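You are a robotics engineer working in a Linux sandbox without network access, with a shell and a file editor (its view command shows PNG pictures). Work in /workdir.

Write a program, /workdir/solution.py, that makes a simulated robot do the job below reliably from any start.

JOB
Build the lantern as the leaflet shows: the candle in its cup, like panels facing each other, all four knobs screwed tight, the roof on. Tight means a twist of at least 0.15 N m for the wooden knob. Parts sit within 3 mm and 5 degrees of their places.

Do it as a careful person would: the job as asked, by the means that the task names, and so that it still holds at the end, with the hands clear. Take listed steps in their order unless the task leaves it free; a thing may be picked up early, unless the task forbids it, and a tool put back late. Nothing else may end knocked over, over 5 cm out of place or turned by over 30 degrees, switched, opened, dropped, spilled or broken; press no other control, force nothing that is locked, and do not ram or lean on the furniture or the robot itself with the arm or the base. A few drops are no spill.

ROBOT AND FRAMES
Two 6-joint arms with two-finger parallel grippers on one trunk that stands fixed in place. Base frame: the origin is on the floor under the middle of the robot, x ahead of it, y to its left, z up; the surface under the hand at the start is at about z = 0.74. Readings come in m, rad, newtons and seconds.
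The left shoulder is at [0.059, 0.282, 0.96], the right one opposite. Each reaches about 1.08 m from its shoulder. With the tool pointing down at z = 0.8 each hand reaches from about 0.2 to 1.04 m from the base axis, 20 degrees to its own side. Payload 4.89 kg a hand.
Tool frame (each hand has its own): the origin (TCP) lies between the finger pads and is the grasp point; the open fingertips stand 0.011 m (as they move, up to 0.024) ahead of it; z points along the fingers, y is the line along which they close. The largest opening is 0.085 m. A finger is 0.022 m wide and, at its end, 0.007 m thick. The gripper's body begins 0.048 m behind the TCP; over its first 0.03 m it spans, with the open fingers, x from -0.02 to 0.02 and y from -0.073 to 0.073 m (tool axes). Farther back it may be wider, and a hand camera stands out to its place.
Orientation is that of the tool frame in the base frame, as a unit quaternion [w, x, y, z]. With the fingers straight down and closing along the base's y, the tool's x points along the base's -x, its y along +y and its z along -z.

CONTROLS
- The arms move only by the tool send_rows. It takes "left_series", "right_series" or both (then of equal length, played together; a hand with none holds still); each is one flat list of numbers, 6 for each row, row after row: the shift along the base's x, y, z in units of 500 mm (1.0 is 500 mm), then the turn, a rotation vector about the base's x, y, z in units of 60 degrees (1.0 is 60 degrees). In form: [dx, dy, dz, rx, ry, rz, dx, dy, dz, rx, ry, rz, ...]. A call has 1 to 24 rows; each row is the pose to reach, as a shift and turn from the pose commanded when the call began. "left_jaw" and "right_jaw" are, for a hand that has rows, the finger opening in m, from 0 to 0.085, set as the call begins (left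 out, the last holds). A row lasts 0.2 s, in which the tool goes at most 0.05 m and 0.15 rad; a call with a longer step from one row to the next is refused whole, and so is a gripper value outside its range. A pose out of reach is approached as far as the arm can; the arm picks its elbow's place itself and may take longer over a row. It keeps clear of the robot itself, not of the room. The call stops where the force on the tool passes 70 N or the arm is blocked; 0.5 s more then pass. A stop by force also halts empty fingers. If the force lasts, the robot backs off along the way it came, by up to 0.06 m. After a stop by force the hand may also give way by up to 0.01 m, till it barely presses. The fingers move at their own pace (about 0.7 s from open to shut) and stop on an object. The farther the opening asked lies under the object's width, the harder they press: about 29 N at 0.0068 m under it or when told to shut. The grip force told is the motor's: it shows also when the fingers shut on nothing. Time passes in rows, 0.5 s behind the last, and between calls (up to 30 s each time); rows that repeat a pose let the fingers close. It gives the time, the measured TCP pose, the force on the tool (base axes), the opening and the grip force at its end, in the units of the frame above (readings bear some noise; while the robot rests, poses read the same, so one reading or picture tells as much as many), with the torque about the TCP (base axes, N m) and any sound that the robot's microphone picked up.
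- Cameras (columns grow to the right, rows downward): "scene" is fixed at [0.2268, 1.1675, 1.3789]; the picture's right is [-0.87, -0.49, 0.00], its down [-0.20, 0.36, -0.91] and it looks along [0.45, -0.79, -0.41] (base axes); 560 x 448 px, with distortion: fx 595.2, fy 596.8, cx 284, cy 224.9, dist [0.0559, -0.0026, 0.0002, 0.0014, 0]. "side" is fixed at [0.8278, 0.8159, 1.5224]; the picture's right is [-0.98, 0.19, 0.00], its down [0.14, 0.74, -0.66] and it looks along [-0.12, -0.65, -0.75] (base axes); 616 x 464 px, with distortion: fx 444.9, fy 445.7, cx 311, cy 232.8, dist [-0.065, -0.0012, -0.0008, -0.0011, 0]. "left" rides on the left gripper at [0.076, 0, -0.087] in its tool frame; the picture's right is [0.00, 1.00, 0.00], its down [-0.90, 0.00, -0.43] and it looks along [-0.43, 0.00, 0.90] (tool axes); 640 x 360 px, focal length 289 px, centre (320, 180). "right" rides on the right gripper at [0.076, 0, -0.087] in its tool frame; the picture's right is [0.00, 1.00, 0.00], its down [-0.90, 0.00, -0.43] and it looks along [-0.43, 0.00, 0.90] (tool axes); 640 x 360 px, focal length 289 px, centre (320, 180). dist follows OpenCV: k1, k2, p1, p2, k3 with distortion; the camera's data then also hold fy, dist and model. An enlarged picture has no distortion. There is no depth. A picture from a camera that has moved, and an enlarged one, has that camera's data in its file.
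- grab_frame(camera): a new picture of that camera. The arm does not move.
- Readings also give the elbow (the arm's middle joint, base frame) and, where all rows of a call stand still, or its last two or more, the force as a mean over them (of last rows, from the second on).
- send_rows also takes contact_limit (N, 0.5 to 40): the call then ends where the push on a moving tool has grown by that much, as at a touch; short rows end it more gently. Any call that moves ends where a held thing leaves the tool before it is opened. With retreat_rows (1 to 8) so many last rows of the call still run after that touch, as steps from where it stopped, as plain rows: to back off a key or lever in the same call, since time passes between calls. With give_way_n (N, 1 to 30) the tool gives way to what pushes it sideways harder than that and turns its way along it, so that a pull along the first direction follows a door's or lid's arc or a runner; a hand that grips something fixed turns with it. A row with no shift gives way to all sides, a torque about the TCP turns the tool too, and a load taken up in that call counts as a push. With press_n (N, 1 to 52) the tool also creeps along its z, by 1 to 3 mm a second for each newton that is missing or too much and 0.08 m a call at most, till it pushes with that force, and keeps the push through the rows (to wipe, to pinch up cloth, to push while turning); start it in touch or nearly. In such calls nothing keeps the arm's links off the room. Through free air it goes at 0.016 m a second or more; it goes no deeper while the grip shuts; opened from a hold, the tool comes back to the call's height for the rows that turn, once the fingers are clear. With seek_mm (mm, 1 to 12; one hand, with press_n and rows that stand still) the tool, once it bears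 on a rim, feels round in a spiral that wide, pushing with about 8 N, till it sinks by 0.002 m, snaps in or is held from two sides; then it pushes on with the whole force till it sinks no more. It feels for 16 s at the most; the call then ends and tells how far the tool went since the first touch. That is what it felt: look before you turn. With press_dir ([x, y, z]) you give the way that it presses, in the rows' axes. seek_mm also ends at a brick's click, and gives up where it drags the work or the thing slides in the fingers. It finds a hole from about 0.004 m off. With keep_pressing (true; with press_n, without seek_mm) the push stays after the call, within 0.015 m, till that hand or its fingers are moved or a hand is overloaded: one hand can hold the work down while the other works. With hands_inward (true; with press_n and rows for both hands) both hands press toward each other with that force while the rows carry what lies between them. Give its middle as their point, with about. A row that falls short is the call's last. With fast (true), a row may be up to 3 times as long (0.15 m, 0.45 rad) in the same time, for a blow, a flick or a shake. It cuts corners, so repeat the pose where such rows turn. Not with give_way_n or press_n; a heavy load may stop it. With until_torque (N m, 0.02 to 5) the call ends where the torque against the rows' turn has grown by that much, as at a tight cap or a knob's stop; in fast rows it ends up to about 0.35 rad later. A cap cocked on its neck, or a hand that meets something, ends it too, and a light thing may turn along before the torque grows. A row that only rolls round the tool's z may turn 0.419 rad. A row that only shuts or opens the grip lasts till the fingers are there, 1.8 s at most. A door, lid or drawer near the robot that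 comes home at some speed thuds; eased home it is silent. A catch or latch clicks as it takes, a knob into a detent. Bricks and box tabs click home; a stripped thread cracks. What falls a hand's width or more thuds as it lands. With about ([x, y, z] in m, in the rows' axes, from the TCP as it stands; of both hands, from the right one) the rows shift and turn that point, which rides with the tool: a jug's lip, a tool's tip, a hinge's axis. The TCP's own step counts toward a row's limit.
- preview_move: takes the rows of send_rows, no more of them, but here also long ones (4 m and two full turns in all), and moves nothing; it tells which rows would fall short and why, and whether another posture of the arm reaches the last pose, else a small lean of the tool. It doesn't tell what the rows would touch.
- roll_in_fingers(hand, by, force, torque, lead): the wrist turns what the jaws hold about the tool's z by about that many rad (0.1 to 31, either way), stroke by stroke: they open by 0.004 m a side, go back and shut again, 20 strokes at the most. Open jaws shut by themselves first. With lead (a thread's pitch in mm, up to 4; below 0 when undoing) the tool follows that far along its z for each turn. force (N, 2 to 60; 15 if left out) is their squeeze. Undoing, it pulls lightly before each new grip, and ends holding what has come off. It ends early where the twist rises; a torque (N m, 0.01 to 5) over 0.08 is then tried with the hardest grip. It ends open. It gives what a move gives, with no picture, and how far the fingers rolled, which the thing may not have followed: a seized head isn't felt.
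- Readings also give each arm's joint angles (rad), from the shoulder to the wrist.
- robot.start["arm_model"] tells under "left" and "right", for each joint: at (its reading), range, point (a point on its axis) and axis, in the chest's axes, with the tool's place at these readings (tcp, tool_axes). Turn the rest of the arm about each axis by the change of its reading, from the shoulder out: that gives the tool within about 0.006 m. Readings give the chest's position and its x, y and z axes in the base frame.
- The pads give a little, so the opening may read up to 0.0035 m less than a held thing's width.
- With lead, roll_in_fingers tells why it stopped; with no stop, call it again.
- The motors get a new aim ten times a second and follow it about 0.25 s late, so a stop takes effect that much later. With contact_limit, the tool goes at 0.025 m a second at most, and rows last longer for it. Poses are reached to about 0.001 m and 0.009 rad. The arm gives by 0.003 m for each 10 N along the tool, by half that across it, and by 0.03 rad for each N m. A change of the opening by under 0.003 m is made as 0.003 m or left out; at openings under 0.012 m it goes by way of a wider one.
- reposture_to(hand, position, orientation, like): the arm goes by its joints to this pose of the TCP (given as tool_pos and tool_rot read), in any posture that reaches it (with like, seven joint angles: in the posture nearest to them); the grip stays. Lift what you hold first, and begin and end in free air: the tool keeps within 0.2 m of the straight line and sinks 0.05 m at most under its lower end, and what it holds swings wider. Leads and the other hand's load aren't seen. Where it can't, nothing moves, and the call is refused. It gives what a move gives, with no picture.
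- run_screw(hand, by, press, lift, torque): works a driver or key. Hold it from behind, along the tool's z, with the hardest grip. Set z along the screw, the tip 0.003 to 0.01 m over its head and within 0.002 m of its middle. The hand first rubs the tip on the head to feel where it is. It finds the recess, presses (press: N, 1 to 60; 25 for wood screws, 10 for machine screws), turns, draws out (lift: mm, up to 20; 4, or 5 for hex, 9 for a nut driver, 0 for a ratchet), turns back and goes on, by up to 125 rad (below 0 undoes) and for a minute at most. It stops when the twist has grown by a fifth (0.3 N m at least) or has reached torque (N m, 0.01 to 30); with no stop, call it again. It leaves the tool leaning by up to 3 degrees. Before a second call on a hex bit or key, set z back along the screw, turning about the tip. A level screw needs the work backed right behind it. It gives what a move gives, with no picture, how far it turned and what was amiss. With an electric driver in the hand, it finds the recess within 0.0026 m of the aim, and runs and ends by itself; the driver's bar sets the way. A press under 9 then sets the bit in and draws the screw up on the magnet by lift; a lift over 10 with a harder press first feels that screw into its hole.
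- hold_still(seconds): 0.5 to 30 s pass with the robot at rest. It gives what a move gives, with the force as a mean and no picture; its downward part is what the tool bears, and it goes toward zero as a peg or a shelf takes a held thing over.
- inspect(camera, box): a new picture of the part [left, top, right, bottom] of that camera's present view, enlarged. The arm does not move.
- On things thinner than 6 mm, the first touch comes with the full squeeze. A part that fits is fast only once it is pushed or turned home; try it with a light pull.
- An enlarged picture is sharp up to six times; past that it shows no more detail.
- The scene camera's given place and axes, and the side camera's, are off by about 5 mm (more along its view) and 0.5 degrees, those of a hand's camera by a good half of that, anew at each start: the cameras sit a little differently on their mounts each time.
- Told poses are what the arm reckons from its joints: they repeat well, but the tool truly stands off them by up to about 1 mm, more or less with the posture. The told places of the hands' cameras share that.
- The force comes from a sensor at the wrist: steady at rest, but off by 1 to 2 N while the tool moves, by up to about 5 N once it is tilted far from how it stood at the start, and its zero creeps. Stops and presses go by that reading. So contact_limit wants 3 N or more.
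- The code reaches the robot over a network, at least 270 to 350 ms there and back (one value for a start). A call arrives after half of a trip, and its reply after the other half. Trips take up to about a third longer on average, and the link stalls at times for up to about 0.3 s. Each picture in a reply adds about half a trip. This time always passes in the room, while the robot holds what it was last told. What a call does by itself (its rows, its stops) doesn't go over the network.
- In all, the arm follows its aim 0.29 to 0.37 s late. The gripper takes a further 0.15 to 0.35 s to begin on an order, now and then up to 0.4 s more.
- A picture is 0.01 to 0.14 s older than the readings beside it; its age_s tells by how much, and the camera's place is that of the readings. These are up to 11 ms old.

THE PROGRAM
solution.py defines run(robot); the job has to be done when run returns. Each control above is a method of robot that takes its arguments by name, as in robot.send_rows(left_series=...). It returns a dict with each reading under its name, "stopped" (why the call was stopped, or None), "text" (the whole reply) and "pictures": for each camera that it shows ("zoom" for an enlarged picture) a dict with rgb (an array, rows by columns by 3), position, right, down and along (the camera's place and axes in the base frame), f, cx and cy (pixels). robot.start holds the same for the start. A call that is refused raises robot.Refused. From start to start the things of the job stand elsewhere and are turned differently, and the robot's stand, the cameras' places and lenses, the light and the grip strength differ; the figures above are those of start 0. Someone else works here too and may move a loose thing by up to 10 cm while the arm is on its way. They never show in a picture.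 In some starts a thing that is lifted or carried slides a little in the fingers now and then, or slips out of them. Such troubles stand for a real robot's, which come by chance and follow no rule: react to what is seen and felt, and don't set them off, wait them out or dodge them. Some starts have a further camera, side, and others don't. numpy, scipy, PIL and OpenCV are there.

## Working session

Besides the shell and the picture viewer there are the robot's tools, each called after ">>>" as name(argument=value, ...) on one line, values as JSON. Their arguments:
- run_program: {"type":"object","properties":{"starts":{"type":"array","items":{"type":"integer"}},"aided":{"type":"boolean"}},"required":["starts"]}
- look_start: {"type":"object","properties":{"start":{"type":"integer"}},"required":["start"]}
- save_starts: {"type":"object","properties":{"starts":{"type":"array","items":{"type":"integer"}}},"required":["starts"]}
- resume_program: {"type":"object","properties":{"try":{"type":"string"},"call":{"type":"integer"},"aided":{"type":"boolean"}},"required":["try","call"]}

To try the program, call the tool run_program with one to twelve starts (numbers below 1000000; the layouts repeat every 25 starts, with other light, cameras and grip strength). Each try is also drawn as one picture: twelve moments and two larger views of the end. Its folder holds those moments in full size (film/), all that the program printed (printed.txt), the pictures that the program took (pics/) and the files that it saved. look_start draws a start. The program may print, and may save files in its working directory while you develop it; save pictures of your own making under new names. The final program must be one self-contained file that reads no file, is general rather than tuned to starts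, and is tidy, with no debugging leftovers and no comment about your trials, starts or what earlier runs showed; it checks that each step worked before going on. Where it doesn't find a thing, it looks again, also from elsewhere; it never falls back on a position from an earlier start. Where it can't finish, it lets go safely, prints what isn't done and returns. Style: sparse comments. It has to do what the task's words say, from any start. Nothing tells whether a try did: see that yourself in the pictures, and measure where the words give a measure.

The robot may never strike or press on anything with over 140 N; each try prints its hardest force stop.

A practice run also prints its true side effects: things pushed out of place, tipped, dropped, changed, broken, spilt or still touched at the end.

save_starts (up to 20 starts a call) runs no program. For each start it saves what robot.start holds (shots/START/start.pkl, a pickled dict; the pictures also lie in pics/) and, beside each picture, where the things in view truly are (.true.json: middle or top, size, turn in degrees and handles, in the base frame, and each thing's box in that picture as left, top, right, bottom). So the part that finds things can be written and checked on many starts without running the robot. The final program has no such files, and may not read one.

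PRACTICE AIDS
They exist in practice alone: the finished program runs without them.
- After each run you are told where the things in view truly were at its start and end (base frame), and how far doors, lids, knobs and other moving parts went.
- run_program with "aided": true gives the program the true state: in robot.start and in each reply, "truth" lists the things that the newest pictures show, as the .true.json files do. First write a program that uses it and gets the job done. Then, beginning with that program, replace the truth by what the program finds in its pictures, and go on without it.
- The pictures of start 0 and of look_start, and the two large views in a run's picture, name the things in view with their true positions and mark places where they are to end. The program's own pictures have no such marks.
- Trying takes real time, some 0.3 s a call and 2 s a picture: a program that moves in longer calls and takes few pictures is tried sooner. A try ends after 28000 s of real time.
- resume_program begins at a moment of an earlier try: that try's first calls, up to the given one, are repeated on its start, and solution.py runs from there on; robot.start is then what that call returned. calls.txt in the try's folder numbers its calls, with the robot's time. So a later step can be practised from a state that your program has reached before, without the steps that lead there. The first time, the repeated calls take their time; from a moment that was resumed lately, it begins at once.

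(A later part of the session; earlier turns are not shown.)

```bash
cd /workdir && sed -n 360,690p src/g_job.py
```

```text
        return False

    def move_aside(self, thing, keep_out):
        plan = self.carry(thing, lambda: self.plan_aside(thing, keep_out))
        self.set_down(plan.hand, plan.target)

    # ------------------------------------------------ the base

    def position_base(self):
        """Draws the base to where both hands can work on it, clearing its way first."""
        scene = self.scene
        for _ in range(20):
            base = scene.base
            if scene.stretch(self.hands, np.r_[base.pose[:2, 3], heading(base.pose)]) < 0.6:
                return
            pull = scene.plan_base(self.hands)
            if not pull:
                return
            hand, grasp, poses, way, blockers = pull
            dbg('base', hand.name, base.pose @ grasp, poses[0], poses[-1], way[-1], [b.kind.name for b in blockers])  # dbg
            if blockers:
                self.move_aside(blockers[0], [(base.shape, T) for T in way])
            elif self.close_in(hand, base, grasp, 0.022):
                self.take(hand, base, grasp, 0.008)
                hand.move([raised(T @ grasp, 0.008) for T in subdivided(poses, 0.008)])
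                hand.move(line(hand.pose, poses[-1] @ grasp, 0.002))
                self.release(hand, 0.07)
                scene.put(base, poses[-1])
                self.measure_lantern([hand.look()], 0.03, 20 * DEG, least=0.25)

    # ------------------------------------------------ building in

    def open_seats(self, kind):
        seats = STEPS[kind].seats
        rivals = self.scene.built(*(PANELS if kind in PANELS else [kind]))
        free = [S for S in seats if all(norm(S[:2, 3] - other.seat[:2, 3]) > 0.02 for other in rivals)]
        if kind in PANELS:
            for twin in self.scene.built(kind):
                free = [S for S in free if norm(S[:2, 3] + twin.seat[:2, 3]) < 0.02]
        return [S @ turn for S in free for turn in kind.turns]

    def hover(self, kind):
        return (STEPS[kind].rims[0] + 26) * MM

    def plan_building(self, thing):
        targets = [self.scene.base.pose @ seat for seat in self.open_seats(thing.kind)]
        return self.scene.plan(self.hands, thing, targets, self.hover(thing.kind), upright=thing.kind is KNOB)

    def build_in(self, kind):
        """Takes one more part of this kind to its seat, by way of the table where one move won't do."""
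        scene = self.scene
        loose = sorted(scene.loose(kind), key=lambda t: min(norm(t.pose[:2, 3] - h.shoulder[:2]) for h in self.hands))
        if not loose:
            raise Trouble(f"no {kind.name} is found")
        thing = loose[0]
        thing.moves += 1
        if thing.moves > 6:
            raise Trouble(f"the {kind.name} cannot be brought to the lantern")
        rehearsal = kind is FRAME and thing.spread is RESTING and self.plan_building(thing)
        if rehearsal:
            # The held frame hides the lantern from the hand's camera.
            self.travel(rehearsal.hand, raised(rehearsal.target @ rehearsal.grasp, rehearsal.hover))
            self.measure_lantern([rehearsal.hand.look()])
        try:
            plan = self.carry(thing, lambda: self.plan_righting(thing) if thing.fallen else (
                self.plan_building(thing) or self.plan_aside(thing, then=lambda: self.plan_building(thing))))
        except Blocked:
            if self.make_room(thing):
                return
            raise
        if lowest(thing.shape, plan.target) < TABLE + 0.01:
            thing.spread = RESTING
            self.set_down(plan.hand, plan.target)
        else:
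            self.insert(plan.hand, inv(scene.base.pose) @ plan.target)

    def aim(self, hand, seat):
        """Looks at the held part and at what it fits into; gives the pose where the part is to sit, or None."""
        scene, thing = self.scene, hand.held
        step = STEPS[thing.kind]
        hand.move([hand.pose])
        wide = hand.look()
        rim, held = raised(scene.base.pose @ seat, step.rims[0] * MM), hand.pose @ hand.grip
        foot = thing.shape.vertices * [1, 1, 0]
        near = [hand.close_up(wide, np.vstack([apply(rim, foot), apply(held, thing.shape.vertices)]))]
        if thing.kind in PANELS:
            corner = foot[norm(apply(held, foot) - wide.camera[:3, 3]).argmin()] + square(0.04, 0)
            near.append(hand.close_up(wide, np.vstack([apply(rim, corner), apply(held, corner)])))
        self.measure_grip(hand, near)
        self.measure_lantern([wide], slack=3.5 * MM * (thing.kind is FRAME))
        if thing.kind is KNOB:
            expected = scene.base.pose @ seat
            fit = locate(near, STUB, expected, 4 * MM, 0, [(thing.shape, hand.pose @ hand.grip)], IN_PLACE)
            dbg('  near', offset(expected, fit.pose), 'q %.2f n %d' % (fit.quality, fit.count))  # dbg
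            dbg_draw('near', near, [(STUB, fit.pose)], [])  # dbg
            least = 0.5 if norm(offset(expected, fit.pose)[:2]) < 1.5 * MM else 0.62
            return fit.pose if fit.quality > least and fit.count > 40 else None
        hosts = [scene.base] if step.host is BASE else [
            part for part in scene.built(step.host) if norm(part.seat[:2, 3] - seat[:2, 3]) < 0.08]
        shape = joined([(host.shape, inv(scene.base.pose) @ host.pose) for host in hosts])
        fit = Fit(near, shape, scene.base.pose, IN_PLACE, self.surroundings(*hosts), 1.2 * MM)
        dbg('  near', offset(scene.base.pose @ seat, fit.pose @ seat), 'q %.2f n %d' % (fit.quality, fit.count))  # dbg
        dbg_draw('near', near[::-1], [(shape, fit.pose)], self.surroundings(*hosts))  # dbg
        return (fit.pose if fit.quality > 0.3 else scene.base.pose) @ seat

    def pass_rim(self, hand, target, rim):
        """Lowers the held part past a rim, trying a step to each side where it bears on it; tells whether it is in."""
        def height():
            return (hand.pose @ hand.grip)[2, 3] - target[2, 3]

        def over(probe, level):
            return (target[:3, 3] + level * UP + hand.pose[:3, :3] @ probe * [1, 1, 0]
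                    - hand.pose[:3, :3] @ hand.grip[:3, 3])

        def descend(probe):
            level = max(height(), rim) + 3.5 * MM if stops else rim + 3 * MM
            if height() < level - MM:
                hand.creep(hand.pose[:3, 3] + (level - height()) * UP, 2 * MM, 15)
            hand.creep(over(probe, level), 6 * MM, 9)
            dbg('  over', offset(target, hand.pose @ hand.grip))  # dbg
            hand.creep(over(probe, rim - 11 * MM), limit=6)
            dbg('  probe', probe / MM, 'below rim %.1f' % ((rim - height()) / MM), 'ok' if height() < rim - leeway(rim) else 'no')  # dbg
            return height()

        probes, stops = GROOVE_PROBES if hand.held.kind in PANELS else PROBES[:1] if hand.held.on_trial else PROBES, []
        for probe in probes:
            stops.append(descend(probe))
            inside = np.clip(max(stops) - MM, rim, rim + 2 * MM) - leeway(rim)
            if min(stops) < inside:
                return stops[-1] < inside or descend(probes[np.argmin(stops)]) < inside
        return False

    def lower(self, hand, target, limit):
        """Lowers the held part straight down till it is borne; gives its height over the target."""
        for step, above in ((6 * MM, 5 * MM), (MM, -8 * MM)):
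            drop = (hand.pose @ hand.grip)[2, 3] - target[2, 3] - above
            if drop > 0 and not hand.creep(hand.pose[:3, 3] - drop * UP, step, limit):
                break
        dbg('  lowered', offset(target, hand.pose @ hand.grip))  # dbg
        return (hand.pose @ hand.grip)[2, 3] - target[2, 3]

    def slide_in(self, hand, target, rims):
        """Brings the held part past the rims and down to the target, easing it where it jams; tells whether it is home."""
        free = hand.force
        if not all(self.pass_rim(hand, target, rim * MM) for rim in rims):
            return False
        if rims and rims[-1] < 8:
            return True
        least, stuck = np.inf, 0
        while stuck < 4:
            height = self.lower(hand, target, 7 + 3 * stuck)
            if height < (8 if stuck else 3) * MM:
                return True
            stuck = 1 + stuck * (height > least - 4 * MM)
            least = min(least, height)
            push = (hand.force - free) * [1, 1, 0]
            hand.creep(hand.pose[:3, 3] + 2 * MM * UP + (norm(push) > 1.2) * MM * push / max(norm(push), 1), limit=20)
        return False

    def insert(self, hand, seat):
        scene, thing = self.scene, hand.held
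        kind, hover = thing.kind, self.hover(thing.kind)
        for twist in (0, 0.4, -0.4, 0, 0.7, -0.7):
            self.travel(hand, raised(scene.base.pose @ seat @ inv(hand.grip), hover))
            target = self.aim(hand, seat)
            if target is None:
                hover += 4 * MM
                continue
            if kind is KNOB:
                self.screw(hand, target)
                break
            target = target @ rot_z(twist * DEG)
            if not kind.shape.period:
                target = target @ rot_z(heading(inv(target) @ hand.pose @ hand.grip))
            hand.square_up(target @ inv(hand.grip))
            if self.slide_in(hand, target, STEPS[kind].rims):
                self.release(hand, 0.05)
                break
            self.withdraw(hand, target[2, 3] + hover - (hand.pose @ hand.grip)[2, 3])
            if thing.on_trial:
                return self.turn_over(hand)
        else:
            raise Trouble(f"the {kind.name} does not go in")
        self.check_seat(hand, thing, seat)

    def screw(self, hand, target):
        """Sets the held knob on its rod and turns it down till it is tight."""
        tip = raised(target, STEPS[KNOB].rims[0] * MM)
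        for level in (12 * MM, 5 * MM):
            hand.creep(tip[:3, 3] + level * UP - hand.pose[:3, :3] @ hand.grip[:3, 3], 6 * MM)
        self.lower(hand, tip, 4)
        knob, hand.held = hand.held, None
        self.scene.put(knob, target)
        self.tighten(hand, knob)

    def tighten(self, hand, knob):
        """Turns the knob between the fingers till the wrist feels the twist, setting the hand square on it in between."""
        start = hand.pose
        for turn in (10, 31, 31, 31, 31):
            hand.note(self.robot.roll_in_fingers(hand=hand.name, by=turn, force=15, torque=TIGHT, lead=THREAD_PITCH))
            dbg(hand, 'roll', offset(knob.pose, hand.pose)[:3].round(4))  # dbg
            slipping = re.search(r"about ([0-9.]+) N m", hand.stopped or "")
            knob.tight = float(slipping[1]) >= 0.8 * TIGHT if slipping else "twist" in (hand.stopped or "")
            if knob.tight or hand.opening < KNOB.width / 2:
                break
            hand.move(line(hand.pose, shift(*knob.pose[:3, 3] + KNOB_HOLD * UP) @ rot_z(heading(hand.pose @ DOWN)) @ DOWN))
        hand.move(line(hand.pose, raised(hand.pose, 0.04), 0.02))
        hand.move(line(hand.pose, raised(start, 0.045)))
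        if not knob.tight:
            raise Trouble("a knob does not get tight")

    def retighten(self, knob):
        def grasps():
            return [(hand, shift(*knob.pose[:3, 3] + KNOB_HOLD * UP) @ rot_z(turn * DEG) @ DOWN)
                    for hand in self.hands for turn in (0, 90, -90)]

        choice = np.argmin([hand.strain(raised(T, 0.04)) for hand, T in grasps()])
        hand, T = grasps()[choice]
        self.travel(hand, hand.pulled_in(raised(T, 0.04)), KNOB.width + 0.014)
        self.measure_lantern([hand.look()])
        hand.move(line(hand.pose, grasps()[choice][1], 0.01), contact_limit=6)
        self.tighten(hand, knob)

    def fit_seat(self, views, kind, seat, others):
        """Looks for a part at a seat; gives the fit, and whether it shows the part sitting there."""
        target, rim = self.scene.base.pose @ seat, STEPS[kind].rims[-1] * MM
        swing = kind.shape.period / 2 * (kind is KNOB)
        fit, high = (locate(views, kind.shape, raised(target, up), 2 * MM, swing, others, SEATED) for up in (0, min(rim, 0.015)))
        fit = high if high.quality > 1.05 * fit.quality else fit
        error = offset(target, fit.pose)
        dbg('  check', kind.name, error, 'q %.2f %.2f n %d' % (fit.quality, high.quality, fit.count))  # dbg
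        dbg_draw('check', views[::-1], [(kind.shape, fit.pose)], others)  # dbg
        return fit, (fit.quality > 0.4 and fit.count > 20 and norm(error[:2]) < 3 * MM and error[2] < leeway(rim)
                     and norm(error[3:5]) < 3 * DEG)

    def check_seat(self, hand, thing, seat):
        """Looks whether a part that was let go sits in its place, in doubt from other sides too."""
        scene, above, views = self.scene, hand.pose, []
        for turn in (0, 50, -50):
            goal = hand.pulled_in(moved(above, [0, 0, 0.02, 0, 0, turn * DEG]))
            if turn and np.isfinite(hand.strain(goal)):
                self.travel(hand, goal)
            wide = hand.look()
            views.append(hand.close_up(wide, apply(scene.base.pose @ seat, thing.shape.vertices)))
            thing.seat = seat
            try:
                self.measure_lantern([wide])
            finally:
                thing.seat = None
            fit, seated = self.fit_seat(views, thing.kind, seat, self.surroundings(thing))
            if seated:
                return scene.seat(thing, seat, fit.pose)
        raise Trouble(f"the {thing.kind.name} does not sit in its place")

    # ------------------------------------------------ the whole

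    def withdraw(self, hand, height):
        if height > 0:
            hand.follow(line(hand.pose, hand.pulled_in(raised(hand.pose, height)), 0.01), contact_limit=20)

    def recover(self):
        """Leaves both hands empty and above everything; what is held goes back to where it was taken from."""
        for hand in self.hands:
            if hand.held and hand.held.kind is BASE:
                hand.follow(line(hand.pose, raised(hand.pose, -0.004), 0.002))
                hand.held = None
            if hand.held:
                self.withdraw(hand, CRUISE - lowest(hand.held.shape, hand.pose @ hand.grip))
                self.set_down(hand, hand.held.pose, anyhow=True)
            elif lowest(fingers(0), hand.pose) < CRUISE:
                hand.set_jaw(hand.opening + 0.01)
                self.withdraw(hand, CRUISE - lowest(fingers(0), hand.pose))

    def stand_clear(self):
        """Lets go and parks both hands; what cannot be taken back is lowered onto what lies under it."""
            self.recover()
        for hand in self.hands:
                if hand.held:
                    self.lower(hand, shift(z=TABLE), 5)
                    self.release(hand, 0.05)
                self.park(hand)

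    def build(self):
        self.survey()
        if not self.scene.built(POST):
            self.position_base()
        for knob in self.scene.built(KNOB):
            if not knob.tight:
                self.retighten(knob)
        while self.due():
            self.build_in(self.due())

    def work(self):
        """Builds on after each setback from what a new survey shows, as long as that leads anywhere."""
        setbacks = 0
        while setbacks < SETBACKS:
            done = len(self.scene.built(*STEPS))
            try:
                self.recover()
                self.build()
                break
            except GivingUp as reason:
                print("Giving up:", reason)
                break
            except Exception as trouble:
                print("Setback:", trouble)
                dbg('SETBACK', trouble if isinstance(trouble, Trouble) else traceback.format_exc())  # dbg
                setbacks = 1 + setbacks * (len(self.scene.built(*STEPS)) == done)
        self.stand_clear()
        self.report()

    def report(self):
        shortfalls = [(f"{kind.name}: not built in", kind.count - len(self.scene.built(kind))) for kind in STEPS]
        shortfalls.append(("knob: not tight", sum(not knob.tight for knob in self.scene.built(KNOB))))
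        undone = [f"{what} ({count})" for what, count in shortfalls if count]
        print("Not done - " + "; ".join(undone) if undone else "The lantern is built.")


def run(robot):
    return dbg_run(Builder(robot))  # dbg
    Builder(robot).work()
```

```bash
cd /workdir && cat src/f_plan.py
```

```text
# ---------------------------------------------------------------- the table and the ways across it

CRUISE = TABLE + 0.17
ARM_RADIUS = 0.062
LIFT = 0.025
LEVEL = 11.5 * DEG
ROD_CIRCLE = norm(RODS[0]) * MM
TRAILER = ROD_CIRCLE + 0.08 * np.sqrt(2)


class Thing:
    """Something on the table, in the form that it is seen and held by. Once built in, seat is its pose on the base."""

    def __init__(self, form, T, spread=RESTING):
        self.kind, self.pose, self.spread = form.role, T, spread
        self.form = form if self.fallen else self.kind
        self.seat, self.tight, self.moves = None, False, 0
        self.either_way = self.fallen and self.kind in REVERSIBLE

    @property
    def shape(self):
        return self.form.shape

    @property
    def fallen(self):
        return bool(lean(self.pose) > 45 * DEG)

    @property
    def on_trial(self):
        """A post's ends look alike, but only its foot slips into the socket."""
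        return self.kind is POST and self.either_way

    def lookalikes(self):
        """Other poses in which it would look much the same from afar, each with the swing that is left open."""
        if self.kind is KNOB:
            place = shift(*apply(self.pose, self.shape.middle)[:2], lowest(self.shape, self.pose))
            return [(place @ rot_z(turn) @ rest, min(period, np.pi) / 2)
                    for rest, period in KNOB.upright + KNOB.tipped for turn in np.arange(0, period, np.pi)]
        return [(self.end_for_end(), 2 * DEG)] * (self.kind is ARCHED and self.fallen)

    def end_for_end(self):
        return spun(self.pose, self.shape.middle, np.pi * self.pose[:3, 1])


Transfer = collections.namedtuple("Transfer", "hand thing grasp opening target hover cost")


def tilt_cost(T, slant=LEVEL):
    """Nothing for a tool that points down; infinite where it leans too far or its jaws close too far off the level."""
    tilt = np.arccos((-T[..., 2, 2]).clip(-1, 1))
    return np.where((tilt < 70 * DEG) & (np.abs(T[..., 2, 1]) < np.sin(slant)), 1.5 * tilt ** 2 + 0.3 * tilt, np.inf)


def awkwardness(hand, T, opening, rise, slant=LEVEL):
    """The cost of having the tool at these poses and raising it; infinite where it would touch the table."""
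    costs = tilt_cost(T, slant) + np.maximum(hand.strain(T), hand.strain(raised(T, rise)))
    finite = np.isfinite(costs)
    heights = (T[finite][:, 2, :3] @ gripper(round(opening / MM)).vertices.T).min(1) + T[finite][:, 2, 3]
    costs[finite] += np.where(heights < TABLE + 1.2 * MM, np.inf, 0)
    return costs


def rim_points(vertices):
    """Points round the shadow of a convex body on the table."""
    corners = vertices[ConvexHull(vertices[:, :2]).vertices, :2]
    corners = corners[::1 + len(corners) // 13]
    return np.vstack([np.linspace(a, b, 1 + int(norm(b - a) / 0.01), endpoint=False) for a, b in loop(corners)])


def heading_vector(angle):
    return np.stack([np.cos(angle), np.sin(angle)], -1)


def drawn(states, rod, bearing, distance):
    """Where the base (x, y, heading) gets when one rod is raised and led off at a bearing: the far corner trails."""
    facing = states[..., 2] + (rod + 0.5) * np.pi / 2
    swing = bearing - 2 * np.arctan(np.tan(bearing / 2) * np.exp(-distance / TRAILER))
    middle = (states[..., :2] + ROD_CIRCLE * (heading_vector(facing) - heading_vector(facing + swing))
              + distance[..., None] * heading_vector(facing + bearing))
    return np.concatenate([middle, (states[..., 2] + swing)[..., None]], -1)


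class Scene:
    def __init__(self):
        self.things = []
        self.corners = None
        self.misses = []

    def all(self, *kinds):
        return [thing for thing in self.things if thing.kind in kinds]

    def loose(self, *kinds):
        return [thing for thing in self.all(*kinds) if thing.seat is None]

    def built(self, *kinds):
        return [thing for thing in self.all(*kinds) if thing.seat is not None]

    def lacks(self, kind):
        return kind.count - len(self.all(kind))

    def has_room_for(self, thing):
        """Whether a thing can be there beside the others; parts may sit in the rack and in the lantern."""
        hosts = self.all(LEAFLET) + self.all(RACK) * (thing.kind in PANELS)
        if thing.spread is PERCHED:
            hosts += [part for part in self.all(BASE) + self.built(CUP, POST, FRAME) if part.kind is not thing.kind]
        return all(gap(thing.shape, thing.pose, *body) > -4 * MM for body in self.bodies(*hosts))

    @property
    def base(self):
        return self.all(BASE)[0]

    def put(self, thing, T):
        thing.pose = T
        for part in self.things:
            if thing.kind is BASE and part.seat is not None:
                part.pose = T @ part.seat

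    def seat(self, thing, seat, seen):
        """Counts a part as built in; a knob keeps the turn that it was seen with."""
        thing.seat = seat @ rot_z(heading(inv(self.base.pose @ seat) @ seen) * (thing.kind is KNOB))
        thing.pose = self.base.pose @ thing.seat

    def bodies(self, *without):
        return [(thing.shape, thing.pose) for thing in self.things if thing not in without]

    def clearance(self, hand, T, opening, bodies, load=None):
        """The room round the arm at tool pose T, and round its load (a shape and its grip)."""
        shape = gripper(round(max(opening, 0) / MM))
        if lowest(shape, T) < TABLE + 1.2 * MM:
            return -1.0
        points = hand.forward(hand.joints(T))[1]
        points = points[points[:, 2] < TABLE + 0.22 + ARM_RADIUS]
        least = min([lowest(load[0], T @ load[1]) - TABLE if load else 1, 0.03, *(points[:, 2] - TABLE - ARM_RADIUS)])
        for body in bodies:
            least = min(least, gap(shape, T, *body))
            if load:
                least = min(least, gap(load[0], T @ load[1], *body))
            if len(points):
                least = min(least, body[0].distance(apply(inv(body[1]), points)).min() - ARM_RADIUS)
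        return least

    def room_along(self, hand, poses, opening, bodies, load=None, needed=0.0):
        if not np.isfinite(hand.strain(np.array(poses))).all():
            return -1.0
        least = 1.0
        for T in poses:
            least = min(least, self.clearance(hand, T, opening, bodies, load))
            if least < needed:
                break
        return least

    def room_at(self, spots, bodies, berth=0.0):
        """How far these places on the table are from its edge and from the bodies, tall ones given a berth."""
        room = np.minimum(spots[..., :2] - self.corners[0], self.corners[1] - spots[..., :2]).min(-1)
        for shape, T in bodies:
            room = np.minimum(room, outside(footprint(shape, T), spots) - berth * (highest(shape, T) - TABLE))
        return room

    def detour(self, hand, sweep, bodies, load):
        """The sweep, bent so that its load passes over bare table rather than over other things."""
        middles = np.array([apply(T @ load[1], load[0].middle) for T in sweep])
        a, b, t = middles[0], middles[-1], np.linspace(0, 1, len(sweep))[:, None]
        bows = grid(0.32, 0.08)[:, None]
        ways = (a + (b - a) * t * t * (3 - 2 * t) + 3 * t * (1 - t) * ((1 - t) * bows[:, None] + t * bows)).reshape(-1, len(t), 3)
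        size = norm(load[0].vertices[:, :2]).max() + 0.04
        reach = norm(CELLS[..., :2] - hand.shoulder[:2]) - max(0.85, *norm(middles[:, :2] - hand.shoulder[:2]))
        toll = 1 + 10 * (1 - self.room_at(CELLS, bodies) / size).clip(0, 1.5) + 500 * reach.clip(0)
        tolls = ndimage.map_coordinates(toll, np.moveaxis(ways[..., :2] - CELLS[0, 0, :2], -1, 0) / CELL, order=0, cval=50)
        way = ways[(norm(np.diff(ways, axis=1)) * (tolls[:, 1:] + tolls[:, :-1])).sum(1).argmin()]
        return [shift(*(place - middle)[:2]) @ T for place, middle, T in zip(way, middles, sweep)]

    def route(self, hand, start, goal, opening, bodies, load=None, tries=40, careful=False):
        """Poses that lead up, over everything and down to the goal, or None; a careful route is slow and may detour."""
        ends = min(self.clearance(hand, T, opening, bodies, load) for T in (start, goal))
        needed = min(0.012, 0.6 * ends) if ends > 0 else ends - MM
        shapes = [(gripper(round(max(opening, 0) / MM)), np.eye(4))] + [load] * bool(load)
        rises = [max(0, CRUISE - min(lowest(shape, T @ grip) for shape, grip in shapes)) for T in (start, goal)]
        direct = norm(goal[:3, 3] - start[:3, 3]) < 0.05
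        dice = np.random.default_rng(0)
        for attempt in range(tries):
            noise = dice.normal(size=(2, 6)) * [0.025, 0.025, 0.01, 0.2, 0.2, 0.2] * (attempt > 3)
            first, last = (hand.pulled_in(moved(raised(T, rise + 0.025 * (attempt % 4)), twist))
                           for T, rise, twist in zip((start, goal), (0, 0) if direct and not attempt else rises, noise))
            if not np.isfinite(hand.strain(np.array([first, last]))).all():
                continue
            sweeps = [hand.sweep(first, last)]
            if careful and len(sweeps[0]) > 2 and attempt < 4:
                sweeps.insert(0, self.detour(hand, subdivided([first] + sweeps[0], 0.013, 0.05), bodies, load))
            for sweep in sweeps:
                poses = line(start, first) + sweep + line(last, goal)
                fine = subdivided([start] + poses, 0.015, 0.06)
                if self.room_along(hand, fine, opening, bodies, load, needed) >= needed:
                    return fine if careful else poses
        return None

    def standoff(self, hand, thing, grasp):
        """Where the hand waits over a thing, with the fingers clear of it."""
        T = thing.pose @ grasp
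        out = UP - T[2, 1] * T[:3, 1]
        rise = min(0.075, highest(thing.shape, thing.pose) - T[2, 3] + 0.05)
        return hand.pulled_in(shift(*rise * out / norm(out)) @ T)

    def room_to_take(self, hand, thing, grasp):
        """The least room on the way down to a thing and up with it, and the opening to come with."""
        T, others = thing.pose @ grasp, self.bodies(thing)
        room = self.room_along(hand, [T, raised(T, LIFT)], thing.form.width, others, needed=MM)
        if room < MM:
            return room, 0.0
        way = line(self.standoff(hand, thing, grasp), T, 0.012)[::-1]
        options = []
        for spare in (0.016, 0.009):
            opening = thing.form.width + spare
            own = min(gap(gripper(round(opening / MM)), P, thing.shape, thing.pose) for P in way)
            options.append((min(room, self.room_along(hand, way, opening, others, needed=MM), 3 * own - 4 * MM,
                                0.6 * spare), opening))
        return max(options)

    def room_to_leave(self, hand, thing, grasp, target, hover):
        T = target @ grasp
        way = [T] + line(T, raised(T, hover), 0.015)
        return self.room_along(hand, way, thing.form.width + 0.008, self.bodies(thing), needed=0.7 * MM)

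    def plan(self, hands, thing, targets, hover, upright=False, patience=400):
        """The best way for one hand to take a thing straight to one of the target poses, or None."""
        kind, options = thing.form, []
        for hand in hands:
            picks = thing.pose @ kind.grasps
            costs = kind.costs + awkwardness(hand, picks, kind.width, LIFT, LEVEL if thing.spread is RESTING else 50 * DEG)
            costs += 0.03 * np.abs(hand.joints(picks)[:, 5] - hand.joints(hand.pose)[5])
            for miss in self.misses:
                costs += (norm(picks[:, :3, 3] - miss[:3, 3]) < 0.012) * (picks[:, :3, 2] @ miss[:3, 2] > 0.97)
            usable = np.flatnonzero(np.isfinite(costs))
            places = np.array(targets)[:, None] @ kind.grasps[usable]
            total = costs[usable] + awkwardness(hand, places, kind.width, hover) + 0.03 * np.abs(hand.joints(places)[..., 5])
            total[upright & (places[..., 2, 2] > -0.999)] = np.inf
            options += [(total[t, g], hand, usable[g], t) for t, g in zip(*np.nonzero(np.isfinite(total)))]
        best = None
        taking = functools.cache(lambda hand, g: self.room_to_take(hand, thing, kind.grasps[g]))
        for cost, hand, g, t in sorted(options, key=lambda option: option[0]):
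            if patience < 0 or (best and cost > best.cost - 0.1):
                break
            room, opening = taking(hand, g)
            if room < MM:
                continue
            patience -= 1 + 5 * bool(best)
            grasp, target = kind.grasps[g], targets[t]
            cost += 0.6 * max(0, 1 - room / 0.009)
            if (best and cost > best.cost) or self.room_to_leave(hand, thing, grasp, target, hover) < 0.7 * MM:
                continue
            patience -= 10
            if self.route(hand, raised(thing.pose @ grasp, LIFT), raised(target @ grasp, hover), kind.width,
                          self.bodies(thing), (thing.shape, inv(grasp)), tries=10):
                best = Transfer(hand, thing, grasp, opening, target, hover, cost)
        return best

    def free_spots(self, thing, rest, hands, keep_out=()):
        """Roomy places on the table within easy reach of one of the hands, the handiest first."""
        size = norm(apply(rest, thing.shape.vertices)[:, :2]).max()
        spots = CELLS[::5, ::5].reshape(-1, 3)
        room = self.room_at(spots, self.bodies(thing) + list(keep_out), 0.2)
        reach = np.min([norm(spots[:, :2] - hand.shoulder[:2]) for hand in hands], axis=0)
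        wanted = size + (0.1 if thing.fallen else 0.04)
        costs = norm(spots - thing.pose[:3, 3]) + 3 * (reach - 0.8).clip(0) + 6 * (wanted - room).clip(0)
        chosen = []
        for spot in spots[[k for k in np.argsort(costs) if room[k] > size + 0.005 and reach[k] < 0.89]]:
            if all(norm(spot - other) > 0.05 for other in chosen):
                chosen.append(spot)
        return chosen[:14]

    def stretch(self, hands, states):
        """How hard it is to build on a base at these states (x, y, heading)."""
        rods = states[..., None, :2] + ROD_CIRCLE * heading_vector(states[..., 2:] + np.arange(0.5, 4) * np.pi / 2)
        rack = self.all(RACK)[0].pose[:3, 3]
        near, far = (norm(rods - hand.shoulder[:2]).max(-1) for hand in sorted(hands, key=lambda h: norm(h.shoulder - rack)))
        overhang = self.corners[0][0] + 0.02 - rods[..., 0].min(-1)
        return sum((excess.clip(0) / 0.015) ** 2 for excess in (near - 0.86, far - 0.875, overhang))

    def base_ways(self, hands):
        """Ways for the base to where both hands can work on it, the best first, by a beam search over straight pulls.

        Each is a list of pulls (a rod and the base's states) and the things that are in its way."""
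        here = np.r_[self.base.pose[:2, 3], heading(self.base.pose)]
        things = [t for t in self.things if t.seat is None and t.kind not in (BASE, *PANELS)]
        rims = [np.vstack([rim_points(apply(t.pose, solid)) for solid in t.shape.solids]) for t in things]
        points, firsts = np.vstack(rims).astype(np.float32), np.cumsum([0] + [len(rim) for rim in rims[:-1]])
        fixed = np.array([t.kind in (RACK, LEAFLET) for t in things])

        def rooms(states):
            states = states.astype(np.float32)
            x, y = np.moveaxis(points - states[..., None, :2], -1, 0)
            c, s = np.cos(states[..., 2:]), np.sin(states[..., 2:])
            return np.minimum.reduceat(np.maximum(np.abs(c * x + s * y), np.abs(c * y - s * x)), firsts, -1) - 0.08

        def crowding(room):
            return 0.5 * (1 - room / 0.035).clip(0, 1).sum(-1)

        needed = np.minimum(np.where(fixed, 0.009, 0.014), rooms(here) - 1.5 * MM)
        rod, bearing, distance = np.meshgrid(range(4), np.arange(-90, 91, 15) * DEG, np.arange(1, 7) * 0.015, indexing="ij")
        beam = [(0.0, here, [], np.zeros(len(things), bool))]
        ways = [(self.stretch(hands, here) + crowding(rooms(here)), [], beam[0][3])]
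        for _ in range(6):
            options = []
            for spent, state, pulls, moved_aside in beam:
                states = drawn(state, rod, bearing, distance)
                room = rooms(states)
                hit = np.logical_or.accumulate(room < needed, axis=2) | moved_aside
                held_at = state[:2] + ROD_CIRCLE * heading_vector(state[2] + (rod + 0.5) * np.pi / 2)
                reach = np.min([norm(held_at - hand.shoulder[:2]) for hand in hands], axis=0)
                costs = (spent + 0.3 + distance * (2 + np.abs(bearing)) + 12 * (reach - 0.88).clip(0)
                         + 99 * (states[..., 0] < self.corners[0][0] + 0.06))
                stretch, toll = self.stretch(hands, states), hit @ np.where(fixed, 99, 1)
                finals = costs + toll + stretch + crowding(np.where(hit, 1, room))
                promise = costs + toll + 0.15 * np.sqrt(stretch)
                for k in {*np.argsort(promise, axis=None)[:40], finals.argmin()}:
                    k = np.unravel_index(k, promise.shape)
                    way = pulls + [(k[0], np.vstack([state, states[k[:2]][:k[2] + 1]]))]
                    options.append((promise[k], costs[k], states[k], way, hit[k]))
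                    ways.append((finals[k], way, hit[k]))
            cells = {}
            for _, *node in sorted(options, key=lambda option: option[0]):
                cells.setdefault((*np.round(node[1] / [0.012, 0.012, 0.12]), *node[3]), node)
            beam = list(cells.values())[:90]
        return [(pulls, [t for t, in_way in zip(things, hit) if in_way])
                for cost, pulls, hit in sorted(ways, key=lambda way: way[0]) if cost < 99]

    def plan_base(self, hands):
        """The next pull on the base as hand, grasp and poses, then the whole way and what is in it; None if it stays."""
        tried = set()
        for pulls, blockers in self.base_ways(hands):
            if not pulls or len(tried) > 40:
                return None
            poses = [np.array([shift(x, y, self.base.pose[2, 3]) @ rot_z(a) for x, y, a in states]) for _, states in pulls]
            if pulls[0][1].tobytes() not in tried:
                tried.add(pulls[0][1].tobytes())
                carrier = self.base_carrier(hands, pulls[0][0], poses[0], self.bodies(self.base, *blockers))
                if carrier:
                    return *carrier, poses[0], np.vstack(poses), blockers
        return None

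    def base_carrier(self, hands, rod, poses, bodies):
        own = norm(BASE.grasps[:, :2, 3] - RODS[rod] * MM) < 0.03
        options = []
        for hand in hands:
            tools = poses[:, None] @ BASE.grasps[own]
            costs = BASE.costs[own] + (hand.strain(tools) + 2 * tilt_cost(tools)).max(0)
            costs[np.abs(np.diff(hand.joints(tools)[..., 5], axis=0)).max(0) > 1] = np.inf
            options += [(cost, hand, grasp) for cost, grasp in zip(costs, BASE.grasps[own]) if cost < 3]
        for _, hand, grasp in sorted(options, key=lambda option: option[0])[:30]:
            if (self.room_to_take(hand, self.base, grasp)[0] > 3 * MM
                    and self.room_along(hand, list(poses @ grasp), 0.016, bodies) > 8 * MM):
                return hand, grasp
        return None
```

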